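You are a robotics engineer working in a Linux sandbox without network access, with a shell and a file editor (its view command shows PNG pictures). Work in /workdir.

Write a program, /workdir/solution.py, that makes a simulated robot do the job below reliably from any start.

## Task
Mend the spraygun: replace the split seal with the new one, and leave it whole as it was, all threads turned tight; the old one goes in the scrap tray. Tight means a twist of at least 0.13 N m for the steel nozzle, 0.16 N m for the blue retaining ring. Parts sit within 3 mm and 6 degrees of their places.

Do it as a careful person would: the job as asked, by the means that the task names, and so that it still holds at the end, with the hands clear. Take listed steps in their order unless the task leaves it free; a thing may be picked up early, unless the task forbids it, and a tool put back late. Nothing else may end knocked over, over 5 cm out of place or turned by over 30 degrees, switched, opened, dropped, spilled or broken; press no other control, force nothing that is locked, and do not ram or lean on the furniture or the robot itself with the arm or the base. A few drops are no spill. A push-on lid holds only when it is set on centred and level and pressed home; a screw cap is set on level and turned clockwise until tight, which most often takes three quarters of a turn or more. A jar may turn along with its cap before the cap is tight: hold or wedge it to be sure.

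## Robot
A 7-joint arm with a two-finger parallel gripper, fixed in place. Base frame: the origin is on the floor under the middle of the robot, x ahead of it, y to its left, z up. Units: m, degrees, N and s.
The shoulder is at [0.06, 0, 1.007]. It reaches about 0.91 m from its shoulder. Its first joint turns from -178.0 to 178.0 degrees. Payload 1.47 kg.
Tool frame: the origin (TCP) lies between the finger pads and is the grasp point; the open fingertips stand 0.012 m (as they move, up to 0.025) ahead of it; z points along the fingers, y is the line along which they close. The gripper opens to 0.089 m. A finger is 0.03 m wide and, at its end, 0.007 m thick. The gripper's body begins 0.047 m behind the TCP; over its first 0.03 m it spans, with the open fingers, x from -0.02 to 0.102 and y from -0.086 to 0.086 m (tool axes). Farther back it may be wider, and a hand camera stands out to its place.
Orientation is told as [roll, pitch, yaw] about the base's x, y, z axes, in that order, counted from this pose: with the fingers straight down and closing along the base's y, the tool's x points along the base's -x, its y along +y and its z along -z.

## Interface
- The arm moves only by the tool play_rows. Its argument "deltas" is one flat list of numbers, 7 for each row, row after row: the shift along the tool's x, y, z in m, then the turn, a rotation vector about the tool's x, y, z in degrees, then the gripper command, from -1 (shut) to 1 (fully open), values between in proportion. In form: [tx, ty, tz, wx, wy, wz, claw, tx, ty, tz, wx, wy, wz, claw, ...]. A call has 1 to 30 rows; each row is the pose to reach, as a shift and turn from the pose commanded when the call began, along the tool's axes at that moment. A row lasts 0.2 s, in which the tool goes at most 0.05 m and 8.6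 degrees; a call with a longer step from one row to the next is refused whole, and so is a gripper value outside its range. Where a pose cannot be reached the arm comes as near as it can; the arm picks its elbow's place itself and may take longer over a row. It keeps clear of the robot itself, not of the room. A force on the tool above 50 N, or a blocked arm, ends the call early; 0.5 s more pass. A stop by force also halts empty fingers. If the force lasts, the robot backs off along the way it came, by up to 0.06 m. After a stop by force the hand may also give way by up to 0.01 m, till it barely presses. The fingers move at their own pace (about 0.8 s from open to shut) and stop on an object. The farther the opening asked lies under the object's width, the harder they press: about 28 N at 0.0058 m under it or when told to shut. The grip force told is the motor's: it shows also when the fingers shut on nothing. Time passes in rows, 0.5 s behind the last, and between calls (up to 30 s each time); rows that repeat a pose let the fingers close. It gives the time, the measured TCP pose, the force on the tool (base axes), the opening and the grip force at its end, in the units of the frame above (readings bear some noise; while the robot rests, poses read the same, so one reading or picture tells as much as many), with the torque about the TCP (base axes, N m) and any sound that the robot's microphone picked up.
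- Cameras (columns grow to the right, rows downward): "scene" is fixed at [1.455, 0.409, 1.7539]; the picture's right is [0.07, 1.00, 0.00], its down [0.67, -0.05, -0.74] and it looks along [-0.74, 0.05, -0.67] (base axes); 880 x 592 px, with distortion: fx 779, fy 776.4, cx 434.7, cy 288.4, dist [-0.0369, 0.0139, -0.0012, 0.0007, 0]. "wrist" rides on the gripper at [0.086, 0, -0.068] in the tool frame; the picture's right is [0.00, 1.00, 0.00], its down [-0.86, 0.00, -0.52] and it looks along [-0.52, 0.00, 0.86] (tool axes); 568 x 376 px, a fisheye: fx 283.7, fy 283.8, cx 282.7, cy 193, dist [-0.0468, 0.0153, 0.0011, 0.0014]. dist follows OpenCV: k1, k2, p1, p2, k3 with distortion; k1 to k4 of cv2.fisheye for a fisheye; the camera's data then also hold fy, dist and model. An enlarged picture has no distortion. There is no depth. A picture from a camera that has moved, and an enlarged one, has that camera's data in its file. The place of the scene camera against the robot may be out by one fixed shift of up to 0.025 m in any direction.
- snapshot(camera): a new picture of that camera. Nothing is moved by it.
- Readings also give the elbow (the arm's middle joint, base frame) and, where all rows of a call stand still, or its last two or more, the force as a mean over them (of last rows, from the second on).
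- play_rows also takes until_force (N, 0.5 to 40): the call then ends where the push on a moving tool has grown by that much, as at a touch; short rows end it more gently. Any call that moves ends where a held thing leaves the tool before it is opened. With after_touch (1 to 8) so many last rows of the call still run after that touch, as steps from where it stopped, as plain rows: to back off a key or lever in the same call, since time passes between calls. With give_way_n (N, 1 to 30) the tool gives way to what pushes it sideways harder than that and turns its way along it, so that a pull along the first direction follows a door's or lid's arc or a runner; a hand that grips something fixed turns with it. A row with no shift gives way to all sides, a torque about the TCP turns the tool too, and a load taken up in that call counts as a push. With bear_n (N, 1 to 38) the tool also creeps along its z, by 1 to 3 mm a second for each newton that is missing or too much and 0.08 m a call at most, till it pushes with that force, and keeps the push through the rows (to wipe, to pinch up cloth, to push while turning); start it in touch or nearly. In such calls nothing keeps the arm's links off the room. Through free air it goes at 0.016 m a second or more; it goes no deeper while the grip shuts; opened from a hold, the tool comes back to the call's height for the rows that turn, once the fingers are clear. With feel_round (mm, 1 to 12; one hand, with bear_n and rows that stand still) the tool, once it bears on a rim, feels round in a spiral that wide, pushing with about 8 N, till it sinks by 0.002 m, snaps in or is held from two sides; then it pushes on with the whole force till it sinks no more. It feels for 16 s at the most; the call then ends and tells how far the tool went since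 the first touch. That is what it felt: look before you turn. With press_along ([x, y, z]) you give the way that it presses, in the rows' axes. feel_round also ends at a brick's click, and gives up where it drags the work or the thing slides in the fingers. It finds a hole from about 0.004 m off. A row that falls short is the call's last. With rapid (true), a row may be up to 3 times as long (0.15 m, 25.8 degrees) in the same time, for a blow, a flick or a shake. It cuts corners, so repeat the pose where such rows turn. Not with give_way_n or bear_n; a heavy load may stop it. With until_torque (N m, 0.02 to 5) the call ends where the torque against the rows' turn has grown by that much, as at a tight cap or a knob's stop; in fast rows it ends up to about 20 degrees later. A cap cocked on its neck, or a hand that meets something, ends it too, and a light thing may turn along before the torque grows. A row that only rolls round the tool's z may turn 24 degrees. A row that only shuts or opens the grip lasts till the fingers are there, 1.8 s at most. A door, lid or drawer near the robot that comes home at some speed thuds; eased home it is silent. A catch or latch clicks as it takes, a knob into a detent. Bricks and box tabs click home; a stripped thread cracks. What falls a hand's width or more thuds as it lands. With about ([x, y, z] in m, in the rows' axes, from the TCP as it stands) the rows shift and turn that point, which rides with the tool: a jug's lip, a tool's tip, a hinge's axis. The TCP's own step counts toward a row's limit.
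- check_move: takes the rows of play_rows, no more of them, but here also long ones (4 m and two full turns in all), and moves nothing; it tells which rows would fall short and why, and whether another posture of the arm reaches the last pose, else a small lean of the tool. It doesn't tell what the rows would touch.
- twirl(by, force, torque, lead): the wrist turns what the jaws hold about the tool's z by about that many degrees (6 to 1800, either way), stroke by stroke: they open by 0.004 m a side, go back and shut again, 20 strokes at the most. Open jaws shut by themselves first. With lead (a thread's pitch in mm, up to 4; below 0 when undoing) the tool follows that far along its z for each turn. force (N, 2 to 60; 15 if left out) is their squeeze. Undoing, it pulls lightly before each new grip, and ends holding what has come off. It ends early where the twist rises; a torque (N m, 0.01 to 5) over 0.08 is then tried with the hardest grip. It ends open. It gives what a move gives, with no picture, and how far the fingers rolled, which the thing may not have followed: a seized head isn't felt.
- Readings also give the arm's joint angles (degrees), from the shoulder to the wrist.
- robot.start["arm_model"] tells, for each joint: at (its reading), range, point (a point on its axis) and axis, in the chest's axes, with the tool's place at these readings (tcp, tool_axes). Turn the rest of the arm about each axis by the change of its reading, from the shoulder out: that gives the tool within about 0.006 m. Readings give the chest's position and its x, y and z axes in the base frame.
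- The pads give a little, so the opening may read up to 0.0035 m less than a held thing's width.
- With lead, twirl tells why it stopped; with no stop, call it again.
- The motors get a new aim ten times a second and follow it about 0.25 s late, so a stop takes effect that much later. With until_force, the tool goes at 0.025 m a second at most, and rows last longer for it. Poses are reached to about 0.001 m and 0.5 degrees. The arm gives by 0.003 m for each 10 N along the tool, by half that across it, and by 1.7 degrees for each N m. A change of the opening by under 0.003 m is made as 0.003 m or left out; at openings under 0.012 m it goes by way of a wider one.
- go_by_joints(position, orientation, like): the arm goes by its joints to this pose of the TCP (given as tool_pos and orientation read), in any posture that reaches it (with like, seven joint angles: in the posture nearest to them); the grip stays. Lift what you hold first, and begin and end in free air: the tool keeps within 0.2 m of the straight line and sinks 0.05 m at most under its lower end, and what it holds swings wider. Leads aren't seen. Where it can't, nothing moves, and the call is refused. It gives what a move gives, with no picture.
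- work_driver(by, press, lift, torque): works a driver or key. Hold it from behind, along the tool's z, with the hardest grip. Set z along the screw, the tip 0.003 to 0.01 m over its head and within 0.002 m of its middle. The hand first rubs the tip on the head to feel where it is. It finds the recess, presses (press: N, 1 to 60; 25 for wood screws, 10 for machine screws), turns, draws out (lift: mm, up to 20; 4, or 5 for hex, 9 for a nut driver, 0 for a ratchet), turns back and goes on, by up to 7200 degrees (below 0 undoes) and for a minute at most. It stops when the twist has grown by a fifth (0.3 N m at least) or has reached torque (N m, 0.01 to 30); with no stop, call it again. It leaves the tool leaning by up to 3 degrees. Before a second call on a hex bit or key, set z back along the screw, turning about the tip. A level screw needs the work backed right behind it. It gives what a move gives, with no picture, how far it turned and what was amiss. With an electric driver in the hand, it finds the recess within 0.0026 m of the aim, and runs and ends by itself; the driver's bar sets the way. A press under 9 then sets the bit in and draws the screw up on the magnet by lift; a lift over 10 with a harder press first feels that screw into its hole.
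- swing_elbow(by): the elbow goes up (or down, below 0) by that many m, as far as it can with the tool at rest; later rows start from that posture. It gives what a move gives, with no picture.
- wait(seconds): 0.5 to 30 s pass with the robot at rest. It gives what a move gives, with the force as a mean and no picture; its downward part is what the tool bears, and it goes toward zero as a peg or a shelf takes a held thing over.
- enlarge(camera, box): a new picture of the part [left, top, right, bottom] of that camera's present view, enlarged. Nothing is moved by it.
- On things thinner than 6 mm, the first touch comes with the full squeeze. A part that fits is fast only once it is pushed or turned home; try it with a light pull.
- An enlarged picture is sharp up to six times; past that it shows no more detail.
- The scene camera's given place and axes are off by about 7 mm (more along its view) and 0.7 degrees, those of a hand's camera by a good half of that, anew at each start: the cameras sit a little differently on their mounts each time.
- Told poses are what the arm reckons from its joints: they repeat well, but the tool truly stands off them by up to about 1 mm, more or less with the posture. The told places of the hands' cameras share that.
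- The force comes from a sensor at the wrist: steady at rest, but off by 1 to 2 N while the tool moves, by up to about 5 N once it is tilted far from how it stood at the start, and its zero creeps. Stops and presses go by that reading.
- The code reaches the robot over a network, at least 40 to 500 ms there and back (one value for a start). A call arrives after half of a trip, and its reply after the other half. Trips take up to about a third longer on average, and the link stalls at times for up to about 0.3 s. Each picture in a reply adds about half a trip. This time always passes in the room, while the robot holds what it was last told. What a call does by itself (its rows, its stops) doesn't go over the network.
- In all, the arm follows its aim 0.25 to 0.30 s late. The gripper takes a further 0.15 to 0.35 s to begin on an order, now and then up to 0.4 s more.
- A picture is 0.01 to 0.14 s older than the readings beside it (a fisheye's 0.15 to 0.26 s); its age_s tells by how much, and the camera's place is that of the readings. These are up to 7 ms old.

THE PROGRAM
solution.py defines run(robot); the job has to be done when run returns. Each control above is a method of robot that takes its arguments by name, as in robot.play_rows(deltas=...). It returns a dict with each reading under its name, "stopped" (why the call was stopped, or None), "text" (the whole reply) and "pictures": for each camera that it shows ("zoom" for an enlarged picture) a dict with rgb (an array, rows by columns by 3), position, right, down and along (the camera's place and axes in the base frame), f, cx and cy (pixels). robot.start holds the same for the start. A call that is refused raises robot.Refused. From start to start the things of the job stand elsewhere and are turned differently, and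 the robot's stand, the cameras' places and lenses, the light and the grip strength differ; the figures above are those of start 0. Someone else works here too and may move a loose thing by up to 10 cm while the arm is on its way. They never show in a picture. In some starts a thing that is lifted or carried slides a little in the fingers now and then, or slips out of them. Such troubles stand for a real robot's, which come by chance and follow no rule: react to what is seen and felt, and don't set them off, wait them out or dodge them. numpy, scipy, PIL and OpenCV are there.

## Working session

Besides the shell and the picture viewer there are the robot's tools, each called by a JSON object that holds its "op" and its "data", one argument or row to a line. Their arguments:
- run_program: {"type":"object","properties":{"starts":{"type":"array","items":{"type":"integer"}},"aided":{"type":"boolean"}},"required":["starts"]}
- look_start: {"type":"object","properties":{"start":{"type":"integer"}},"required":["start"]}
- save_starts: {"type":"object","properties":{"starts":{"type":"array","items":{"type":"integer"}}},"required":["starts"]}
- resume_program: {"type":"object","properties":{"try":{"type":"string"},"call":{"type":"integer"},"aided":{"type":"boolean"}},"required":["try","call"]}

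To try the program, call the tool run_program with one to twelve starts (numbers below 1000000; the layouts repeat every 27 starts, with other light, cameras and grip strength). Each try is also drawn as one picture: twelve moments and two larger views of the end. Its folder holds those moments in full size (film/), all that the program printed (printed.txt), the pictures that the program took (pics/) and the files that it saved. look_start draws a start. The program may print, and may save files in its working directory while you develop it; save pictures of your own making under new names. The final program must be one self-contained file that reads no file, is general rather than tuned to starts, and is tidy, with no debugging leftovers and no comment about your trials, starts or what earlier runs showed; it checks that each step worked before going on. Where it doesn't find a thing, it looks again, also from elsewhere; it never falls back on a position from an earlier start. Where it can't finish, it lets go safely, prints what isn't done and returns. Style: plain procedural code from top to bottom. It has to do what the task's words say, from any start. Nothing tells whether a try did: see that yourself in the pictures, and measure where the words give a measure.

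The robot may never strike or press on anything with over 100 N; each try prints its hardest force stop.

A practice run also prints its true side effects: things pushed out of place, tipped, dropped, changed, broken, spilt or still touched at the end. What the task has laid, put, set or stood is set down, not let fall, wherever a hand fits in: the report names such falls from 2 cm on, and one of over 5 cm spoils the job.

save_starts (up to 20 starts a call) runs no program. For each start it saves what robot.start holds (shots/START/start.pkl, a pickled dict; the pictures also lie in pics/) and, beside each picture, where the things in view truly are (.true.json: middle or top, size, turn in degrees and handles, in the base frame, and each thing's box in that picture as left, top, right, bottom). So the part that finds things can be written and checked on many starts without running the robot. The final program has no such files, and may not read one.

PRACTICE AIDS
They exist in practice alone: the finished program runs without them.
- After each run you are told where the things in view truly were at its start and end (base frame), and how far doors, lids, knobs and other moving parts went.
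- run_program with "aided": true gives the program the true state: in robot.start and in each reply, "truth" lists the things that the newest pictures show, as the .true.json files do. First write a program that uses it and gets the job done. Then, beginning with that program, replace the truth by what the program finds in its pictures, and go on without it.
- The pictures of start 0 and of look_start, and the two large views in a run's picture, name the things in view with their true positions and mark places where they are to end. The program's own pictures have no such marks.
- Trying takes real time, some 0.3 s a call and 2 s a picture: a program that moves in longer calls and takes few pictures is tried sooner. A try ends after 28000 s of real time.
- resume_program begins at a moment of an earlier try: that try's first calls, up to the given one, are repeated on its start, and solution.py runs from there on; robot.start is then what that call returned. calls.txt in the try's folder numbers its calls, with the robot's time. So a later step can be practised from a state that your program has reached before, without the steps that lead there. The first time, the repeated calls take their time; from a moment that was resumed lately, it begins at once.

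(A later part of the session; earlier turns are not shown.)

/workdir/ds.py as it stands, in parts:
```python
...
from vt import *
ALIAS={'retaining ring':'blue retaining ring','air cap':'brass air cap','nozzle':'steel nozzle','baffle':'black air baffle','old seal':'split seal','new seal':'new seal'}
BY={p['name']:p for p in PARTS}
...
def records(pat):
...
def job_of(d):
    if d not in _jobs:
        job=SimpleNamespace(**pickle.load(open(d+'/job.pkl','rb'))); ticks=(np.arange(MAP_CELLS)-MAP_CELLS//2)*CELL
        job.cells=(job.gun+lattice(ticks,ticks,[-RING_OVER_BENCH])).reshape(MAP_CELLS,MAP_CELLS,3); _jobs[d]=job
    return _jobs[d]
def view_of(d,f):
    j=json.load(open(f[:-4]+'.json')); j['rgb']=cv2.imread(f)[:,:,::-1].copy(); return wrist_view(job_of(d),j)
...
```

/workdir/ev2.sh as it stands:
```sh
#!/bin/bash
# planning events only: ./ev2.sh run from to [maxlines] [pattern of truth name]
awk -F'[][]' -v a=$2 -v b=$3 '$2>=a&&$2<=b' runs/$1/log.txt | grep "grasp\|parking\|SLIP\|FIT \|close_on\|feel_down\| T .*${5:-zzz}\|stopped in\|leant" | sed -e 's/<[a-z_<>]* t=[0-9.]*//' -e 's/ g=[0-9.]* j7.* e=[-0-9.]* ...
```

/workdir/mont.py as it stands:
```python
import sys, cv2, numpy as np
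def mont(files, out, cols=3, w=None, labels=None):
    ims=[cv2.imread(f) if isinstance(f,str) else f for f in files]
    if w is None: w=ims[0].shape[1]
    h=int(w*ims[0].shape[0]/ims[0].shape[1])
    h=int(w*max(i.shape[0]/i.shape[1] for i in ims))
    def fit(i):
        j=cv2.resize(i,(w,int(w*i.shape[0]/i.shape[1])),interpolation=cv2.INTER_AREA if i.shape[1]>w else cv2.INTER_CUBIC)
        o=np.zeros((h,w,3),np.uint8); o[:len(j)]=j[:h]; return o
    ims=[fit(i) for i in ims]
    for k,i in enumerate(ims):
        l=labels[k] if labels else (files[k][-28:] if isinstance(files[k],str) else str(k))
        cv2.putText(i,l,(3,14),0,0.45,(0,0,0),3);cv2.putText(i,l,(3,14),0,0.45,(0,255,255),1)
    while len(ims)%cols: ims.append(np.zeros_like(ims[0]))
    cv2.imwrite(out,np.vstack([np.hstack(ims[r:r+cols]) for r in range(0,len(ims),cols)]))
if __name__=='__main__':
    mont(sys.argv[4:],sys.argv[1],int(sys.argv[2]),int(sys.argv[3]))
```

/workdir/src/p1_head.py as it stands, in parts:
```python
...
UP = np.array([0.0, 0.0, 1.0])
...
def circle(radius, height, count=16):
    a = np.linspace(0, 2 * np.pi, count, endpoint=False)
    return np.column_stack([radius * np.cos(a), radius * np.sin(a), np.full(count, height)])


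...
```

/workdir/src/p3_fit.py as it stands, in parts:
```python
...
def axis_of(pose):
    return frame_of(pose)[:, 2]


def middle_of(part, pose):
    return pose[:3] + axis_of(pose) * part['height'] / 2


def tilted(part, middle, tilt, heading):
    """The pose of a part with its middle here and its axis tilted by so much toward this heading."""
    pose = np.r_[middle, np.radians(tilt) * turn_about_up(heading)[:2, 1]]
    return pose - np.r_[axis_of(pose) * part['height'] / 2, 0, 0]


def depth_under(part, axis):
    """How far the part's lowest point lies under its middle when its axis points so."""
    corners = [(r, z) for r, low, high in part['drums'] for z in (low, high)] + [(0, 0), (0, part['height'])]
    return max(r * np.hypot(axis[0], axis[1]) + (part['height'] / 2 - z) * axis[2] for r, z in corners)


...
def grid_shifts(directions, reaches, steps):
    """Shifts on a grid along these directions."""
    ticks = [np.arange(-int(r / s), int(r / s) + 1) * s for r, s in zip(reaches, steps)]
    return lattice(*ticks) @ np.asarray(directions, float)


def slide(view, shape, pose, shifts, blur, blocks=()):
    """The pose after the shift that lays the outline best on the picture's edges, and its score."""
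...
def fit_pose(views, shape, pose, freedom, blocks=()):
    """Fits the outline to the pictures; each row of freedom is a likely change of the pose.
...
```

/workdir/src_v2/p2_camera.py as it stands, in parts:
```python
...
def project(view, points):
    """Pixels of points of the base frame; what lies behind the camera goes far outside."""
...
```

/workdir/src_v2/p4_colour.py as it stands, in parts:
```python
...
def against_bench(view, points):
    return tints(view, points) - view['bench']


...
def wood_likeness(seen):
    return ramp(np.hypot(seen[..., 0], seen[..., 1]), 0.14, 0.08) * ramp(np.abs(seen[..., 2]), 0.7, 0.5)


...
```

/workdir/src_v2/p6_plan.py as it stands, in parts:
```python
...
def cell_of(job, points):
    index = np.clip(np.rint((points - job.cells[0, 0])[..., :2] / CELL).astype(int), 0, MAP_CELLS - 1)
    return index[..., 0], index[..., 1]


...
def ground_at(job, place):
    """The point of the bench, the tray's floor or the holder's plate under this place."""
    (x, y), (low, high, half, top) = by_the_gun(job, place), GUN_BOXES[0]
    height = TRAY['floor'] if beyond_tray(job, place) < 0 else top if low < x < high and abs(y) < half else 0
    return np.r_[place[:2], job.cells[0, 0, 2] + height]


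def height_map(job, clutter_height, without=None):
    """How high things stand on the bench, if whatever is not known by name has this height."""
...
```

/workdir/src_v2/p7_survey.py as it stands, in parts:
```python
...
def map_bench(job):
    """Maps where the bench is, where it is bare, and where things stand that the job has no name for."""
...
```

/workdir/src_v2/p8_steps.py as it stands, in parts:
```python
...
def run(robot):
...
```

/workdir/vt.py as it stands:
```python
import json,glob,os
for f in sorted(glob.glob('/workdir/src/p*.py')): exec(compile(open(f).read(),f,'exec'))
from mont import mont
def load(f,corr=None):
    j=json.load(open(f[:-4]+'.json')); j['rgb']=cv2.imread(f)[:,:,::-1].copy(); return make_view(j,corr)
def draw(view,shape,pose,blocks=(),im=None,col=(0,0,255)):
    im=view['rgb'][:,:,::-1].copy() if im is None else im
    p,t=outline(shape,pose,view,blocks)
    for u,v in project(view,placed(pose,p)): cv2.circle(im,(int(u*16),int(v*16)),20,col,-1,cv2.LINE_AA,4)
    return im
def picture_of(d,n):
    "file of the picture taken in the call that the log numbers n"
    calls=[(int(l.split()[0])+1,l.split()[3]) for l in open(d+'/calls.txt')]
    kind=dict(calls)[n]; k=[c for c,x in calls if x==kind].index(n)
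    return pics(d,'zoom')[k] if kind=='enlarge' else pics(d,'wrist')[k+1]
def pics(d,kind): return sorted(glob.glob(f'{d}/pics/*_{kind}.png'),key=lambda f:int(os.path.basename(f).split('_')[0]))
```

```bash
cd /workdir && cat > /tmp/t3.py <<'E'
import pickle,numpy as np
O=pickle.load(open('/tmp/t2.pkl','rb'))
def pick(r,least=0.62):
    b=r['F'][0]
    for f in r['F'][1:]:
        if b[1]<0.8 and f[1]>max(b[1]+0.1,least): b=f
    return b
def show(r): return f"{r['d'][-2:]} {r['n']} {r['name'][:8]} tilt {r['tilt']:.0f} gap {1000*r['gap']:.0f} | "+' | '.join(f"q{q:.2f} e{e:.0f} t{t:.0f} {'c' if c else '-'}" for p,q,e,t,c in r['F'])
P=[r for r in O if r['gap']<0.02]; N=[r for r in O if r['gap']>=0.02]
good=[r for r in P if pick(r)[2]<3 and pick(r)[1]>0.62 and pick(r)[4]]
print(len(P),len(good),'err',np.percentile([pick(r)[2] for r in good],[50,90]).round(1),'q',np.percentile([pick(r)[1] for r in good],[1,10,50]).round(2),'t',np.mean([r['t'] for r in O]))
for r in P:
    if not any(r is g for g in good): print(show(r))
print('NEG',len(N))
for r in N:
    if max(f[1]*f[4] for f in r['F'])>0.55: print(show(r))
print('sign',[(r['d'][-2:],r['n'],r['name'][:3],r['tilt'],round(pick(r)[3])) for r in good if abs(pick(r)[3]-r['tilt'])>8 and 'seal' not in r['name'] and r['name']!='baffle'])
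E
python3 /tmp/t3.py
```

```text
183 147 err [1.2 2.2] q [0.72 0.84 0.95] t 3.6239678209478203
55 450 nozzle tilt 90 gap 8 | q0.26 e2 t0 c | q0.43 e16 t88 c | q0.46 e41 t88 c
55 484 nozzle tilt 90 gap 5 | q0.30 e10 t0 c | q0.42 e10 t88 c | q0.52 e26 t89 c
57 451 nozzle tilt 90 gap 0 | q0.38 e2 t0 c | q0.77 e4 t89 c | q0.75 e5 t89 c
57 460 nozzle tilt 90 gap 2 | q0.36 e6 t0 c | q0.43 e4 t93 c | q0.47 e14 t89 c
57 475 nozzle tilt 90 gap 2 | q0.24 e7 t0 c | q0.44 e8 t88 c | q0.38 e12 t91 c
57 794 nozzle tilt 90 gap 7 | q0.35 e8 t0 c | q0.91 e3 t91 c | q0.91 e3 t91 c
57 839 nozzle tilt 90 gap 10 | q0.35 e9 t0 c | q0.92 e4 t91 c | q0.92 e4 t91 c
57 855 nozzle tilt 90 gap 12 | q0.35 e2 t0 c | q0.77 e12 t88 c | q0.74 e12 t88 c
57 881 nozzle tilt 90 gap 3 | q0.39 e8 t0 c | q0.43 e9 t91 c | q0.47 e4 t91 c
62 590 old seal tilt 90 gap 9 | q0.31 e15 t0 c | q0.94 e4 t90 c | q0.94 e4 t90 c
62 624 old seal tilt 90 gap 5 | q0.29 e20 t0 c | q0.90 e6 t90 c | q0.90 e6 t90 c
62 652 old seal tilt 90 gap 12 | q0.32 e22 t0 c | q0.89 e5 t90 c | q0.89 e5 t90 c
62 659 old seal tilt 90 gap 11 | q0.21 e19 t0 c | q0.67 e4 t89 c | q0.85 e12 t88 c
62 664 old seal tilt 90 gap 14 | q0.22 e19 t0 c | q0.77 e6 t89 c | q0.84 e20 t87 c
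62 669 old seal tilt 90 gap 15 | q0.23 e20 t0 c | q0.64 e5 t92 c | q0.71 e8 t92 c
62 674 old seal tilt 90 gap 14 | q0.19 e19 t0 c | q0.70 e4 t87 c | q0.74 e7 t89 c
62 679 old seal tilt 90 gap 12 | q0.21 e19 t0 c | q0.80 e3 t90 c | q0.85 e11 t88 c
62 684 old seal tilt 90 gap 13 | q0.20 e19 t0 c | q0.78 e4 t90 c | q0.84 e19 t88 c
69 114 retainin tilt 180 gap 6 | q0.72 e7 t0 c | q0.94 e8 t180 c | q0.94 e8 t180 c
69 119 retainin tilt 180 gap 7 | q0.27 e5 t0 c | q0.95 e4 t179 c | q0.95 e4 t179 c
69 144 retainin tilt 90 gap 2 | q0.32 e10 t0 c | q0.93 e4 t90 c | q0.93 e4 t90 c
69 276 nozzle tilt 90 gap 2 | q0.43 e1 t0 c | q0.91 e3 t90 c | q0.91 e3 t90 c
69 298 nozzle tilt 90 gap 4 | q0.33 e5 t0 c | q0.52 e6 t89 c | q0.57 e6 t90 c
69 335 nozzle tilt 90 gap 5 | q0.32 e4 t0 c | q0.42 e1 t91 c | q0.31 e27 t90 -
69 391 nozzle tilt 90 gap 2 | q0.31 e4 t0 c | q0.74 e3 t91 c | q0.79 e4 t91 c
69 415 nozzle tilt 90 gap 1 | q0.41 e8 t0 c | q0.58 e4 t92 c | q0.46 e12 t87 c
69 426 nozzle tilt 90 gap 4 | q0.41 e3 t0 c | q0.88 e5 t90 c | q0.88 e5 t90 c
69 437 nozzle tilt 90 gap 4 | q0.41 e6 t0 c | q0.87 e5 t90 c | q0.87 e5 t90 c
69 448 nozzle tilt 90 gap 6 | q0.42 e2 t0 c | q0.70 e4 t89 c | q0.71 e4 t89 c
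69 454 nozzle tilt 90 gap 3 | q0.47 e7 t0 c | q0.62 e8 t90 c | q0.65 e9 t91 c
69 482 nozzle tilt 90 gap 3 | q0.38 e3 t0 c | q0.48 e1 t92 c | q0.46 e2 t90 c
69 516 nozzle tilt 90 gap 5 | q0.38 e3 t0 c | q0.45 e8 t85 c | q0.45 e8 t85 c
69 533 nozzle tilt 90 gap 5 | q0.36 e4 t0 c | q0.77 e3 t90 c | q0.81 e3 t90 c
74 93 retainin tilt 180 gap 16 | q0.35 e9 t0 c | q0.94 e4 t180 c | q0.94 e4 t180 c
74 154 retainin tilt 180 gap 7 | q0.71 e5 t0 c | q0.92 e6 t180 c | q0.92 e6 t180 c
74 160 retainin tilt 180 gap 2 | q0.06 e6 t0 - | q0.16 e13 t95 - | q0.18 e30 t20 -
NEG 125
57 1055 old seal tilt 0 gap 181 | q0.99 e222 t0 c | q1.00 e223 t0 c | q1.00 e223 t0 c
57 1200 new seal tilt 0 gap 87 | q0.14 e87 t0 c | q1.00 e89 t90 c | q1.00 e89 t90 c
57 1031 old seal tilt 0 gap 72 | q0.99 e154 t0 c | q0.99 e154 t0 c | q0.99 e154 t0 c
57 1106 new seal tilt 0 gap 188 | q0.26 e190 t0 - | q0.99 e188 t88 c | q0.99 e188 t88 c
57 1178 new seal tilt 0 gap 196 | q0.24 e202 t0 c | q0.94 e196 t91 c | q0.94 e196 t91 c
57 1207 new seal tilt 0 gap 88 | q0.14 e88 t0 - | q0.99 e89 t90 c | q0.99 e89 t90 c
57 1209 new seal tilt 0 gap 88 | q0.11 e88 t0 c | q0.99 e88 t89 c | q0.99 e88 t89 c
57 1037 old seal tilt 0 gap 73 | q0.98 e154 t0 c | q0.98 e154 t0 c | q0.98 e154 t0 c
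57 1096 new seal tilt 0 gap 189 | q0.21 e185 t0 - | q0.85 e186 t90 c | q0.85 e186 t90 c
57 1122 new seal tilt 0 gap 187 | q0.22 e190 t0 - | q0.89 e188 t92 c | q0.89 e188 t92 c
61 608 old seal tilt 0 gap 425 | q0.23 e422 t0 c | q0.78 e424 t88 c | q0.78 e424 t88 c
66 421 nozzle tilt 0 gap 262 | q0.27 e254 t0 c | q0.62 e254 t90 c | q0.73 e258 t89 c
66 417 nozzle tilt 0 gap 249 | q0.25 e250 t0 - | q0.57 e254 t90 c | q0.80 e261 t91 c
61 495 old seal tilt 0 gap 422 | q0.28 e419 t0 c | q0.69 e424 t90 c | q0.70 e424 t90 c
55 627 nozzle tilt 90 gap 36 | q0.24 e46 t0 c | q0.52 e52 t88 c | q0.63 e49 t90 c
58 477 baffle tilt 90 gap 1688 | q0.19 e1838 t0 c | q0.73 e1836 t80 c | q0.73 e1836 t80 c
58 661 baffle tilt 90 gap 1688 | q0.15 e1838 t0 c | q0.72 e1832 t100 c | q0.72 e1834 t80 c
55 814 nozzle tilt 90 gap 56 | q0.47 e54 t0 c | q0.56 e54 t90 c | q0.63 e56 t91 c
62 597 old seal tilt 90 gap 334 | q0.14 e332 t0 c | q0.69 e322 t92 c | q0.69 e322 t92 c
58 562 baffle tilt 90 gap 1739 | q0.28 e1885 t0 c | q0.70 e1893 t88 c | q0.68 e1901 t92 c
58 541 baffle tilt 90 gap 1705 | q0.23 e1853 t0 c | q0.47 e1872 t91 c | q0.65 e1876 t91 c
58 552 baffle tilt 90 gap 1736 | q0.20 e1885 t0 c | q0.69 e1893 t88 c | q0.69 e1893 t88 c
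61 768 new seal tilt 0 gap 192 | q0.31 e766 t0 - | q0.63 e780 t88 c | q0.65 e781 t93 c
66 298 nozzle tilt 0 gap 294 | q0.08 e300 t0 - | q0.56 e279 t89 c | q0.61 e270 t88 c
55 441 nozzle tilt 90 gap 85 | q0.23 e88 t0 c | q0.61 e77 t85 c | q0.62 e77 t85 c
55 810 nozzle tilt 90 gap 54 | q0.36 e54 t0 c | q0.66 e55 t92 c | q0.59 e54 t91 c
58 483 baffle tilt 90 gap 1676 | q0.19 e1832 t0 c | q0.61 e1831 t89 c | q0.60 e1838 t88 c
66 311 nozzle tilt 0 gap 261 | q0.24 e265 t0 c | q0.62 e248 t93 - | q0.56 e265 t83 c
61 704 old seal tilt 0 gap 434 | q0.25 e433 t0 c | q0.76 e434 t92 c | q0.71 e429 t91 c
55 501 nozzle tilt 90 gap 52 | q0.24 e48 t0 c | q0.49 e56 t82 c | q0.57 e55 t82 c
66 621 nozzle tilt 0 gap 234 | q0.06 e246 t0 c | q0.56 e244 t90 c | q0.56 e223 t90 c
55 633 nozzle tilt 90 gap 46 | q0.31 e53 t0 c | q0.46 e55 t87 c | q0.66 e54 t88 c
58 548 baffle tilt 90 gap 1720 | q0.19 e1869 t0 c | q0.72 e1891 t88 c | q0.70 e1899 t88 c
58 557 baffle tilt 90 gap 1739 | q0.32 e1884 t0 c | q0.56 e1893 t90 c | q0.57 e1893 t90 c
61 710 old seal tilt 0 gap 431 | q0.37 e420 t0 c | q0.67 e420 t93 c | q0.69 e421 t88 c
57 450 nozzle tilt 90 gap 62 | q0.33 e59 t0 c | q0.74 e62 t88 c | q0.74 e62 t88 c
69 270 nozzle tilt 90 gap 90 | q0.36 e98 t0 c | q0.74 e90 t87 c | q0.73 e90 t87 c
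69 773 old seal tilt 0 gap 477 | q0.31 e474 t0 c | q0.76 e445 t91 c | q0.76 e416 t91 c
66 290 nozzle tilt 0 gap 239 | q0.32 e242 t0 c | q0.56 e242 t88 c | q0.58 e241 t87 c
69 784 old seal tilt 0 gap 211 | q0.29 e204 t0 c | q0.70 e217 t92 c | q0.69 e226 t92 c
58 231 air cap tilt 131 gap 24 | q0.27 e18 t0 c | q0.85 e2 t131 c | q0.95 e3 t130 c
74 365 baffle tilt 0 gap 502 | q0.25 e502 t0 c | q0.67 e478 t91 c | q0.66 e478 t91 c
74 374 baffle tilt 0 gap 339 | q0.24 e340 t0 c | q0.56 e327 t86 c | q0.57 e322 t86 c
62 608 old seal tilt 90 gap 25 | q0.27 e25 t0 c | q0.81 e8 t90 c | q0.87 e5 t90 c
62 521 baffle tilt 0 gap 827 | q0.20 e1113 t0 c | q0.81 e1117 t90 c | q0.85 e1117 t90 c
66 766 baffle tilt 0 gap 128 | q0.20 e125 t0 c | q0.66 e127 t90 c | q0.69 e142 t90 c
69 615 old seal tilt 0 gap 537 | q0.18 e545 t0 c | q0.68 e540 t90 c | q0.67 e538 t90 c
58 331 baffle tilt 90 gap 1928 | q0.15 e2059 t0 c | q0.64 e2061 t90 c | q0.64 e2062 t90 c
62 148 retainin tilt 90 gap 1645 | q0.19 e1793 t0 c | q0.66 e1807 t90 c | q0.66 e1806 t90 c
66 559 nozzle tilt 0 gap 240 | q0.13 e250 t0 c | q0.59 e242 t90 c | q0.60 e234 t90 c
57 131 retainin tilt 180 gap 569 | q0.16 e935 t0 c | q0.49 e941 t97 c | q0.66 e940 t87 c
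66 161 retainin tilt 90 gap 1078 | q0.11 e1306 t0 c | q0.62 e1305 t91 c | q0.40 e1284 t94 c
sign []
```

```bash
cd /workdir && cat > /tmp/t4.py <<'E'
import sys; sys.path.insert(0,'/workdir')
from ds import *
O=pickle.load(open('/tmp/t2.pkl','rb')); fs=[]
for a in sys.argv[1:]:
    s,n=a.split('/'); r=[r for r in O if r['d'].endswith(s) and r['n']==int(n)][0]
    v=view_of(r['d'],r['file']); im=draw(v,BY[r['name']],r['F'][1][0]); u=project(v,r['c']); cv2.circle(im,(int(u[0]),int(u[1])),5,(0,255,0),-1)
    f=f"/tmp/{s}_{n}.png"; cv2.imwrite(f,im); fs.append(f)
import subprocess; subprocess.run(['python3','mont.py','v/a.png','4','320']+fs)
E
python3 /tmp/t4.py 55/450 55/484 57/460 57/475 57/881 69/335 69/482 74/160 62/521 66/417 61/608 62/624
```

```text
(no output)
```

View /workdir/v/a.png

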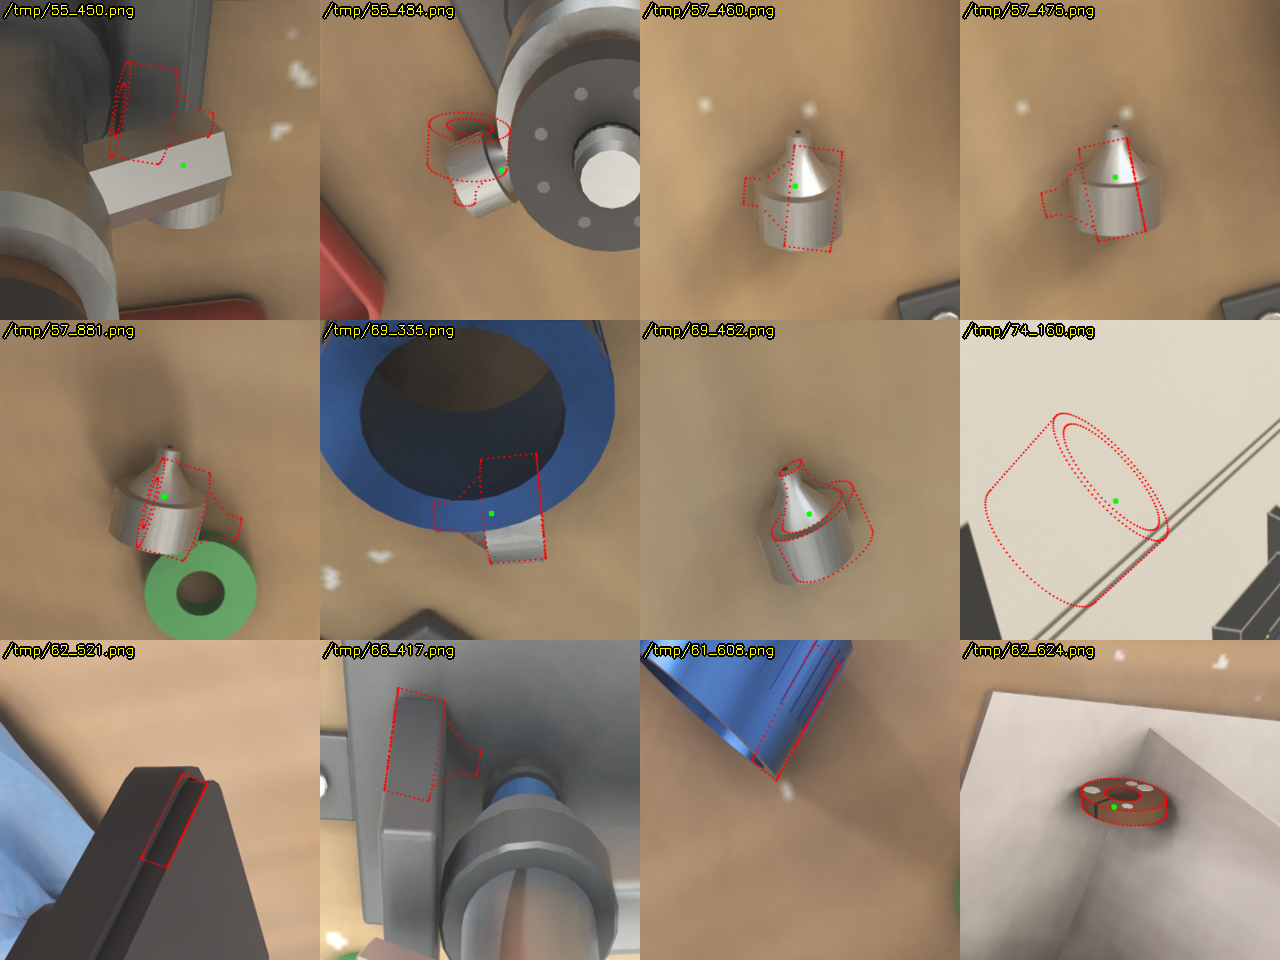

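```bash
cd /workdir && cat > /tmp/t5.py <<'E'
import sys,time; sys.path.insert(0,'/workdir')
from ds import *
O=pickle.load(open('/tmp/t2.pkl','rb'))
for a in '57/460 57/475 57/881 69/482 69/516 69/415 57/855 69/454'.split():
    s,n=a.split('/'); r=[r for r in O if r['d'].endswith(s) and r['n']==int(n)][0]
    job=job_of(r['d']); view=view_of(r['d'],r['file']); part=BY[r['name']]; ground=ground_at(job,r['place'])
    attitudes=[(90,h) for h in range(0,360,10)]
    middle = ground + part['face'][1] / 2 * UP
    upward = (view['place'] - middle) / (view['place'] - middle)[2]
    heights = [depth_under(part, axis_of(tilted(part, middle, *attitude))) for attitude in attitudes]
    guesses = [tilted(part, middle + upward * (ground[2] + height - middle[2]), *attitude) for attitude, height in zip(attitudes, heights)]
    for blur,step in ((0.0009,0.0015),(0.0005,0.001)):
        shifts = grid_shifts(np.eye(3)[:2], (0.015, 0.015), (step,step)); t=time.time()
        slid = sorted((slide(view, part, g, shifts, blur) for g in guesses), key=lambda f: -f[1]); t1=time.time()
        F=[fit_pose([view],part,p,np.diag([0.003, 0.003, 0.0002, 0.04, 0.04])) for p,_ in slid]
        k=int(np.argmax([f[1] for f in F])); first=[i for i,f in enumerate(F) if f[1]>F[k][1]-0.08][0]
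        print(a,blur,'rank',first,'q',round(F[k][1],2),'err',round(1000*np.linalg.norm(middle_of(part,F[k][0])-r['c']),1),'score',round(slid[0][1],2),round(slid[first][1],2),'t',round(t1-t,1),round(time.time()-t1,1))
E
OMP_NUM_THREADS=1 python3 /tmp/t5.py
```

```text
57/460 0.0009 rank 5 q 0.82 err 1.4 score 0.58 0.57 t 1.1 1.7
57/460 0.0005 rank 0 q 0.82 err 1.4 score 0.5 0.5 t 2.0 1.7
57/475 0.0009 rank 9 q 0.84 err 0.8 score 0.61 0.55 t 1.0 1.7
57/475 0.0005 rank 0 q 0.84 err 0.8 score 0.51 0.51 t 1.6 1.7
57/881 0.0009 rank 19 q 0.92 err 1.4 score 0.68 0.61 t 1.1 1.6
57/881 0.0005 rank 0 q 0.92 err 1.4 score 0.59 0.59 t 1.6 1.6
69/482 0.0009 rank 5 q 0.92 err 2.8 score 0.59 0.57 t 1.0 1.5
69/482 0.0005 rank 0 q 0.92 err 2.8 score 0.55 0.55 t 1.5 1.5
69/516 0.0009 rank 8 q 0.58 err 2.4 score 0.61 0.56 t 1.1 1.5
69/516 0.0005 rank 1 q 0.85 err 1.1 score 0.52 0.52 t 1.6 1.4
69/415 0.0009 rank 4 q 0.58 err 12.8 score 0.6 0.58 t 1.0 1.6
69/415 0.0005 rank 0 q 0.88 err 3.3 score 0.55 0.55 t 1.6 1.4
57/855 0.0009 rank 1 q 0.77 err 11.6 score 0.68 0.65 t 1.1 1.9
57/855 0.0005 rank 0 q 0.93 err 1.3 score 0.61 0.61 t 1.7 1.8
69/454 0.0009 rank 1 q 0.62 err 8.4 score 0.6 0.58 t 0.9 1.6
69/454 0.0005 rank 0 q 0.59 err 2.9 score 0.53 0.53 t 1.2 1.5
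```

```bash
cd /workdir && ./ev2.sh 020_start74 66 185 400 ring | grep -v ' q 0\.[0-4]\|new seal' | sed -e 's/blue retaining ring//' -e 's/retaining ring //' -e 's/ w (.*)//' | cut -c1-130 | head -40; grep -m1 'T leaf' runs/020_start74/log.txt; grep '\] gun' runs/020_start74/log.txt | cut -c1-80; echo;  ./ev2.sh 020_start62 578 685 400 split | grep -v ' q 0\.[0-4]\|new seal' | sed -e 's/split seal//' -e 's/old seal //' -e 's/ w (.*)//' | cut -c1-130 | tail -22
```

```text
[66] T  [0.39, 0.495, 0.978] 163.0 20 [0.952, 1.004]
[67] T  [0.575, 0.362, 0.759] -53.0 180 [0.743, 0.776]
[93] FIT bench [ 0.5731 0.3588 0.7751 -0.0006 3.1428] q 0.96
[93] grasp 0.005 lean -28.0 off 0.0 axis [ 0.47 -0. 0.88] -72.2641 0.0671 True
[96] T  [0.582, 0.354, 0.759] -53.0 180 [0.743, 0.776]
[97] T  [0.582, 0.354, 0.76] -53.0 180 [0.743, 0.776]
[100] FIT bench [0.5816 0.3544 0.7762 0.0712 3.1368] q 0.95
[100] grasp 0.0047 lean -28.0 off 0.0 axis [0.47 0. 0.88] -72.2641 0.0671 True
[101] T  [0.587, 0.351, 0.76] -53.0 180 [0.743, 0.776]
[102] T  [0.59, 0.349, 0.759] -54.0 180 [0.743, 0.776]
[105] FIT bench [0.5901 0.3503 0.7769 0.0647 3.1355] q 0.95
[105] grasp 0.0036 lean -28.0 off 0.0 axis [0.47 0. 0.88] -64.7641 0.0671 True
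[106] T  [0.591, 0.346, 0.759] -53.0 180 [0.743, 0.776]
[107] T  [0.591, 0.343, 0.759] -53.0 180 [0.743, 0.776]
[110] FIT bench [0.591 0.344 0.7757 0.0717 3.138 ] q 0.97
[110] grasp 0.0036 lean -28.0 off 0.0 axis [0.47 0. 0.88] -57.2641 0.0671 True
[111] T  [0.587, 0.337, 0.759] -52.0 180 [0.743, 0.776]
[112] T  [0.586, 0.335, 0.759] -52.0 180 [0.743, 0.776]
[115] FIT bench [ 0.5856 0.3364 0.7764 -0.1683 3.1333] q 0.97
[115] grasp 0.0035 lean -28.0 off 0.0 axis [0.47 0. 0.88] -72.2641 0.0671 True
[116] T  [0.591, 0.333, 0.759] -52.0 180 [0.743, 0.776]
[117] T  [0.593, 0.331, 0.759] -53.0 180 [0.743, 0.776]
[118] T  [0.594, 0.331, 0.759] -53.0 180 [0.743, 0.776]
[120] FIT bench [0.5939 0.3321 0.7765 0.0732 3.1363] q 0.98
[120] grasp 0.0035 lean -28.0 off 0.0 axis [ 0.47 -0. 0.88] -222.2641 0.0671 True
[121] T  [0.572, 0.349, 0.759] -49.0 180 [0.743, 0.776]
[124] T  [0.617, 0.315, 0.759] -51.0 180 [0.743, 0.776]
[125] T  [0.617, 0.316, 0.759] -50.0 180 [0.743, 0.776]
[134] T  [0.611, 0.324, 0.759] -50.0 180 [0.743, 0.776]
[154] FIT bench [0.6088 0.3198 0.7416] q 0.71
[154] grasp 0.0007 lean -8.0 off 0.0 axis [-0.14 0. -0.99] -237.2641 0.065 True
[158] T  [0.609, 0.322, 0.759] -49.0 180 [0.743, 0.776]
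[161] T  [0.608, 0.322, 0.759] -49.0 180 [0.743, 0.776]
[182] FIT bench [0.6058 0.3178 0.7419] q 0.7
[182] grasp 0.0004 lean 8.0 off 0.0 axis [ 0.14 0. -0.99] -94.7641 0.065 True
[185] . travel p=[0.5674, 0.3726, 1.0005] o=[4.6, 7.3, -87.0] F=[-2.3, 2.3, 1.3] w=0.0888 stop 14: the force on the tool passed it
[185] T  [0.624, 0.318, 0.786] -54.0 176 [0.768, 0.804]
[66]       T leaflet [0.655, 0.228, 0.873] -50.0 0 [0.74, 1.005]

[659] FIT bench [ 0.2993 0.4509 0.7698 1.3814 -0.6802] q 0.84
[659] grasp -0.0035 lean -28.0 off 0.0 axis [-0.14 -0.99 0.04] -34.4439 0.026 True
[660] T  [0.311, 0.451, 0.758] -23.0 90 [0.74, 0.776]
[664] FIT bench [ 0.3013 0.4594 0.7699 1.4087 -0.5971] q 0.83
[664] grasp -0.0038 lean -28.0 off 0.0 axis [-0.08 -1. -0. ] -26.9439 0.026 True
[665] T  [0.313, 0.46, 0.758] -17.0 90 [0.74, 0.777]
[666] T  [0.313, 0.462, 0.758] -16.0 90 [0.74, 0.777]
[669] FIT bench [ 0.3059 0.468 0.761 1.4815 -0.4158] q 0.74
[669] grasp -0.0033 lean -28.0 off 0.0 axis [-0.19 -0.98 0.06] -26.9439 0.026 True
[670] T  [0.317, 0.467, 0.758] -12.0 90 [0.739, 0.777]
[671] T  [0.318, 0.469, 0.758] -12.0 90 [0.739, 0.777]
[674] FIT bench [ 0.311 0.4746 0.7611 1.4825 -0.397 ] q 0.74
[674] grasp -0.0029 lean -28.0 off 0.0 axis [-0.09 -1. 0. ] -19.4439 0.026 True
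[675] T  [0.32, 0.477, 0.758] -8.0 90 [0.739, 0.777]
[679] FIT bench [ 0.3115 0.4834 0.7703 1.519 -0.2092] q 0.82
[679] grasp -0.0035 lean -28.0 off 0.0 axis [-0.08 -1. 0. ] -11.9439 0.026 True
[680] T  [0.323, 0.486, 0.758] -1.0 90 [0.739, 0.777]
[681] T  [0.322, 0.487, 0.758] -1.0 90 [0.739, 0.777]
[684] FIT bench [ 0.3149 0.4832 0.763 -1.5995 0.0293] q 0.76
[684] grasp -0.0546 lean 45.0 off 0.011 axis [-0.07 1. -0.03] 3.0561 0.019 True
[685] . travel p=[0.3253, 0.4832, 0.9713] o=[-7.1, 16.9, -3.2] F=[-0.6, -1.2, 3.6] w=0.0321 stop 9: the force on the tool passed i
[685] T  [0.33, 0.496, 0.759] 5.0 90 [0.738, 0.78]
```

```bash
cd /workdir && python3 - <<'E'
import json,glob,collections,numpy as np
C=collections.Counter()
for s in range(27):
    f=glob.glob(f'shots/{s}/**/*scene*.true.json',recursive=True)[0]; T=json.load(open(f)); T=T if isinstance(T,list) else T.get('things',T)
    for t in T: C[t['name']]+=1
    g=[t for t in T if 'ring' in t['name']]; l=[t for t in T if 'leaflet' in t['name']]
    if s==0: print([ (t['name'],t.get('size')) for t in T])
    if g and l: print(s,round(float(np.linalg.norm((np.array(l[0]['centre'])-g[0]['centre'])[:2])),2),end='; ')
print(C)
E
python3 mont.py v/a.png 4 330 runs/020_start{55,57,58,61,62,66,69,74}/map.png
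```

```text
[('new seal', [0.03, 0.03, 0.008]), ('brass air cap', [0.038, 0.038, 0.036]), ('blue retaining ring', [0.049, 0.049, 0.033]), ('scrap tray', [0.08, 0.1]), ('leaflet', [0.42, 0.193, 0.265])]
0 0.48; 1 0.43; 3 0.46; 8 0.36; 9 0.47; 13 0.49; 18 0.48; 19 0.4; 20 0.47; 21 0.42; Counter({'scrap tray': 33, 'new seal': 27, 'brass air cap': 27, 'blue retaining ring': 27, 'leaflet': 10, 'steel nozzle': 5, 'folded white shorts': 2, 'blue shorts': 1})
```

```bash
cd /workdir && python3 - <<'E'
import glob,subprocess
fs=[sorted(glob.glob(f'shots/{s}/**/*scene.png',recursive=True))[0] for s in (1,7,8,12,15,20,4,26,3)]
import cv2
for i,f in enumerate(fs): cv2.imwrite(f'/tmp/s{f.split("/")[1]}.png',cv2.imread(f))
subprocess.run(['python3','mont.py','v/a.png','3','520']+[f'/tmp/s{f.split("/")[1]}.png' for f in fs])
E
grep -h ' T ' runs/020_*/log.txt | sed 's/.* T //; s/ \[.*//' | sort | uniq -c; for d in runs/020_*; do echo $d $(grep -m1 'T leaf' $d/log.txt | cut -c12-) $(grep '\] gun' $d/log.txt | cut -c5-45); done
```

```text
    106 black air baffle
    183 blue retaining ring
    201 brass air cap
     69 leaflet
    120 new seal
     16 scrap tray
    131 split seal
    228 steel nozzle
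runs/020_start55 T leaflet [0.523, -0.214, 0.873] -88.0 0 [0.74, 1.005]
runs/020_start57 leaflet [0.524, 0.169, 0.873] -46.0 0 [0.74, 1.005]
runs/020_start58 T leaflet [0.556, 0.111, 0.873] -43.0 0 [0.74, 1.005]
runs/020_start61 T leaflet [0.566, 0.139, 0.873] -38.0 0 [0.74, 1.005]
runs/020_start62 leaflet [0.347, 0.3, 0.873] -49.0 0 [0.74, 1.005]
runs/020_start66 T leaflet [0.929, 0.375, 0.873] 46.0 0 [0.74, 1.005]
runs/020_start69 leaflet [0.492, -0.52, 0.873] -89.0 0 [0.74, 1.005]
runs/020_start74 T leaflet [0.655, 0.228, 0.873] -50.0 0 [0.74, 1.005]
```

View /workdir/v/a.png

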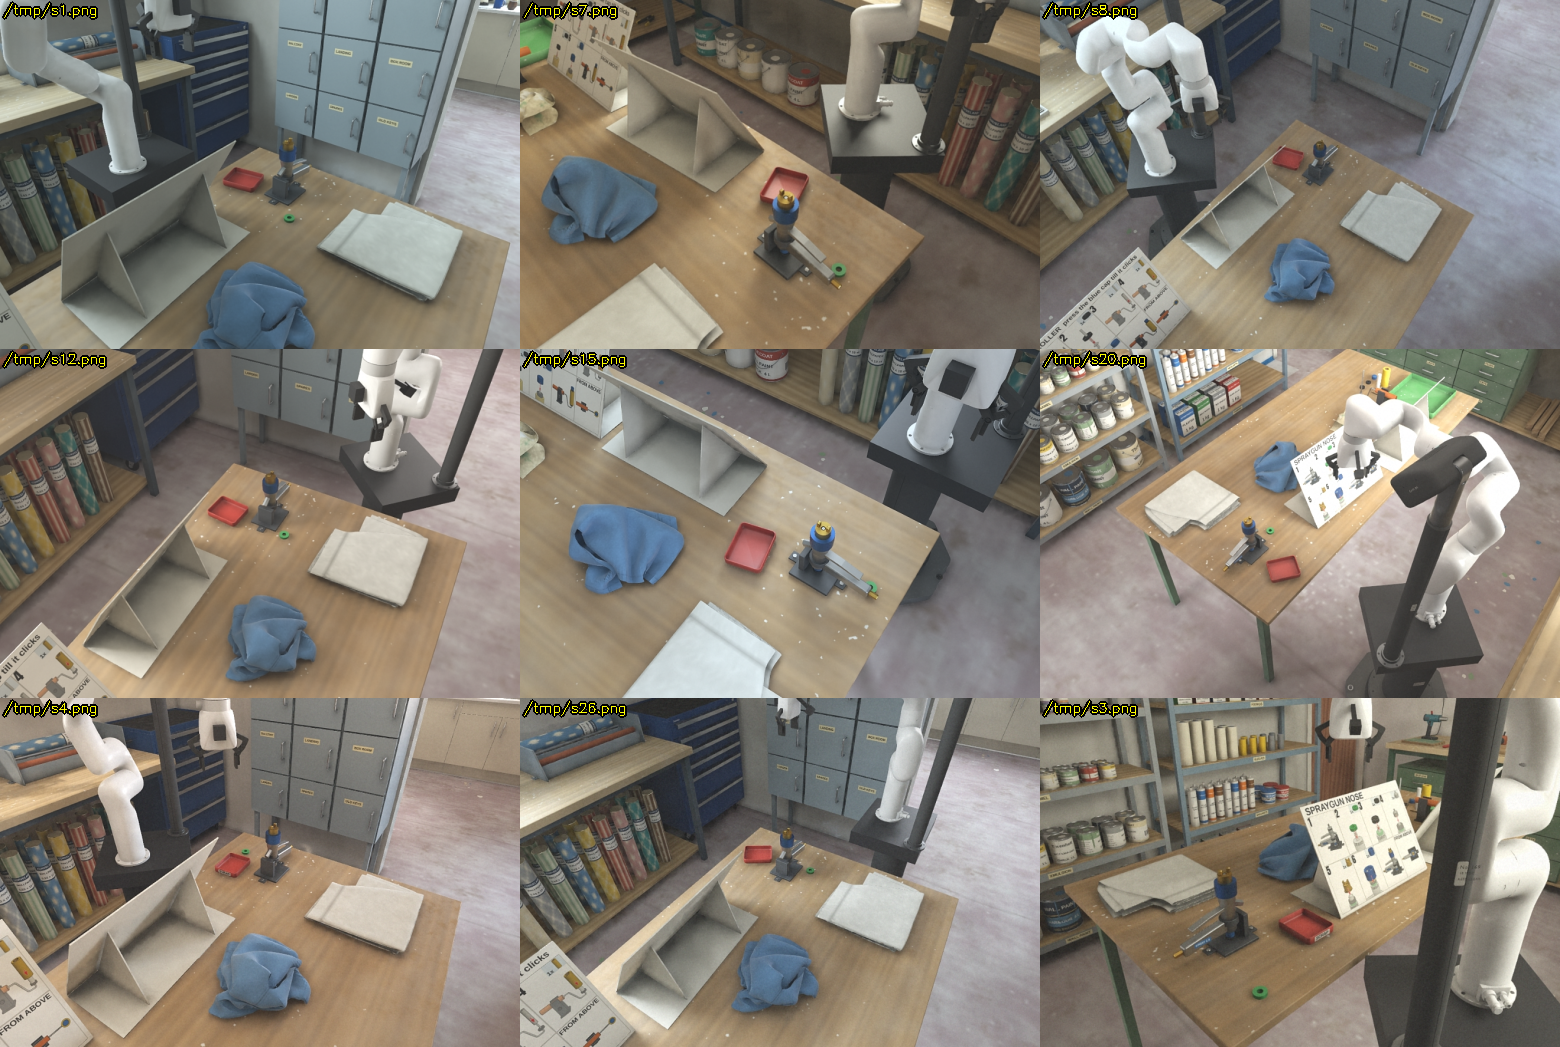

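```bash
cd /workdir && cat > /tmp/t6.py <<'E'
import sys; sys.path.insert(0,'/workdir')
from ds import *
def first_views(d):
    job=job_of(d); out=[]
    for f in pics(d,'wrist')[1:]:
        j=json.load(open(f[:-4]+'.json'))
        if j['along'][2]<-0.84 and j['along'][2]>-0.88: out.append(load(f,job.correction))
        if len(out)==4: return out
if __name__=='__main__':
  fs=[]
  for d in sorted(glob.glob('runs/020_*')+glob.glob('runs/018_*')):
    job=job_of(d); job.first_views=first_views(d); job.places={}; dbg_map=dbg=lambda *a:None
    import vt; vt.dbg_map=dbg_map
    map_bench(job)
    wood=np.array([wood_likeness(against_bench(v,job.cells)) for v in job.first_views])
    known=ndimage.maximum_filter(height_map(job,0.0),9)
    for w,v in zip(wood,job.first_views):
        for h in np.arange(0,0.19,0.01):
            w[known[cell_of(job,job.cells+(v['place']-job.cells)*h/(v['place'][2]-job.cells[0,0,2]))]>h]=np.nan
    fringe=(np.nan_to_num(wood,nan=1).min(0)<0.3)&(np.nan_to_num(wood,nan=0).max(0)>0.7)&job.bench
    big=ndimage.binary_opening(fringe,iterations=5)
    im=np.zeros(fringe.shape+(3,),np.uint8); im[job.bench]=(60,110,160); im[job.clutter]=(0,0,200); im[fringe]=(200,200,0); im[big]=(0,255,0); im[height_map(job,0.0)>0]=255
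    f=f'/tmp/m{d[-2:]}.png'; cv2.imwrite(f,im); fs.append(f)
  import subprocess; subprocess.run(['python3','mont.py','v/a.png','6','250']+fs)
E
python3 /tmp/t6.py 2>&1 | tail -5
```

```text
(no output)
```

View /workdir/v/a.png

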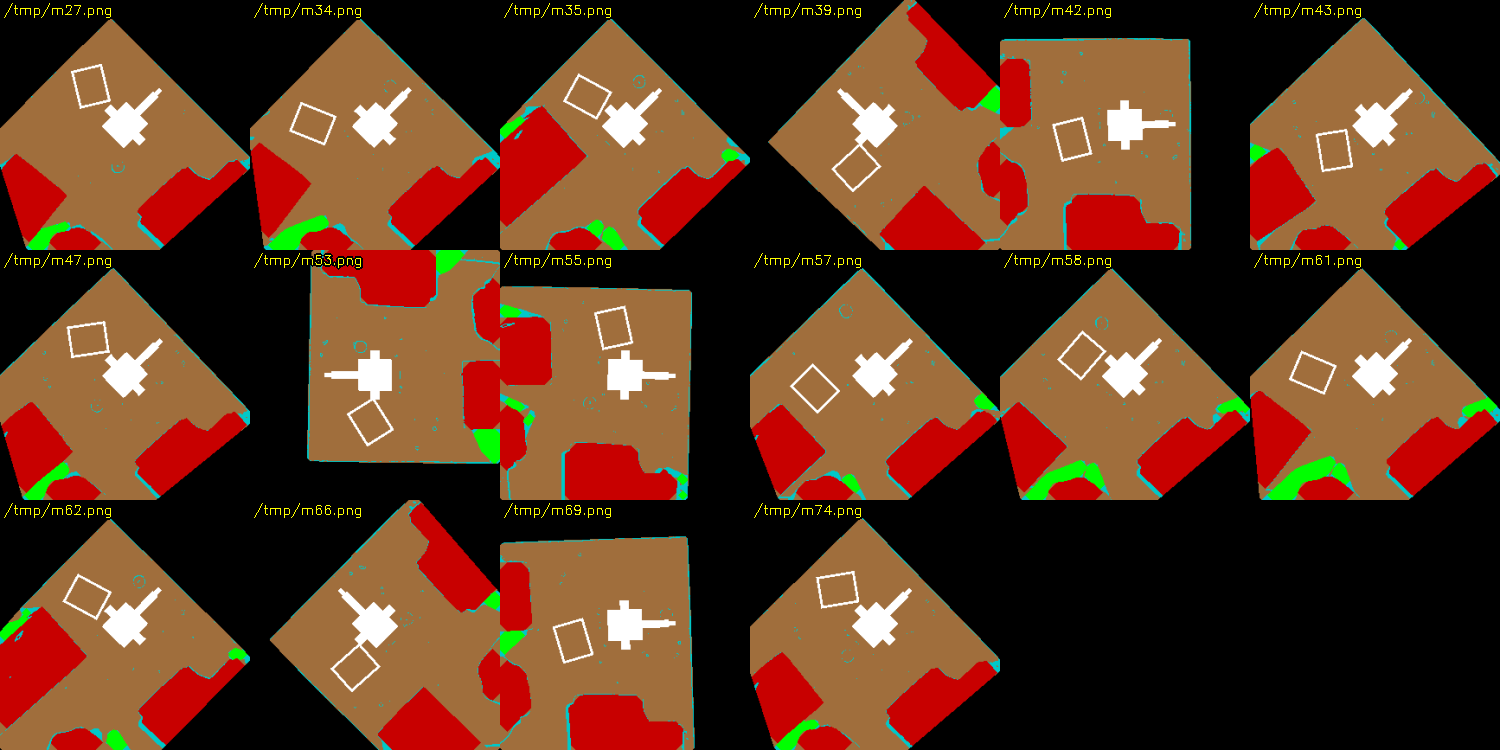

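```bash
cd /workdir && python3 - <<'E'
from ds import *
R=[r for r in records('020_*') if r['name'] in('baffle','new seal','old seal') and r['gap']<0.01 and r['q']>0.8]
up=[r for r in R if r['name']=='baffle' and r['tilt']==0][-2:]; dn=[r for r in R if r['name']=='baffle' and r['tilt']==180]
ns=[r for r in R if r['name']=='new seal' and r['tilt']==180][-1:]
import subprocess; print([(r['d'],r['n']) for r in up+dn+ns]); subprocess.run(['python3','mont.py','v/a.png','5','280']+[r['file'] for r in up+dn[1:2]+dn[-1:]+ns])
E
```

```text
[('runs/020_start74', 390), ('runs/020_start74', 404), ('runs/020_start55', 849), ('runs/020_start55', 854), ('runs/020_start55', 856), ('runs/020_start55', 871), ('runs/020_start57', 983), ('runs/020_start57', 988), ('runs/020_start57', 990), ('runs/020_start57', 1003), ('runs/020_start74', 575)]
```

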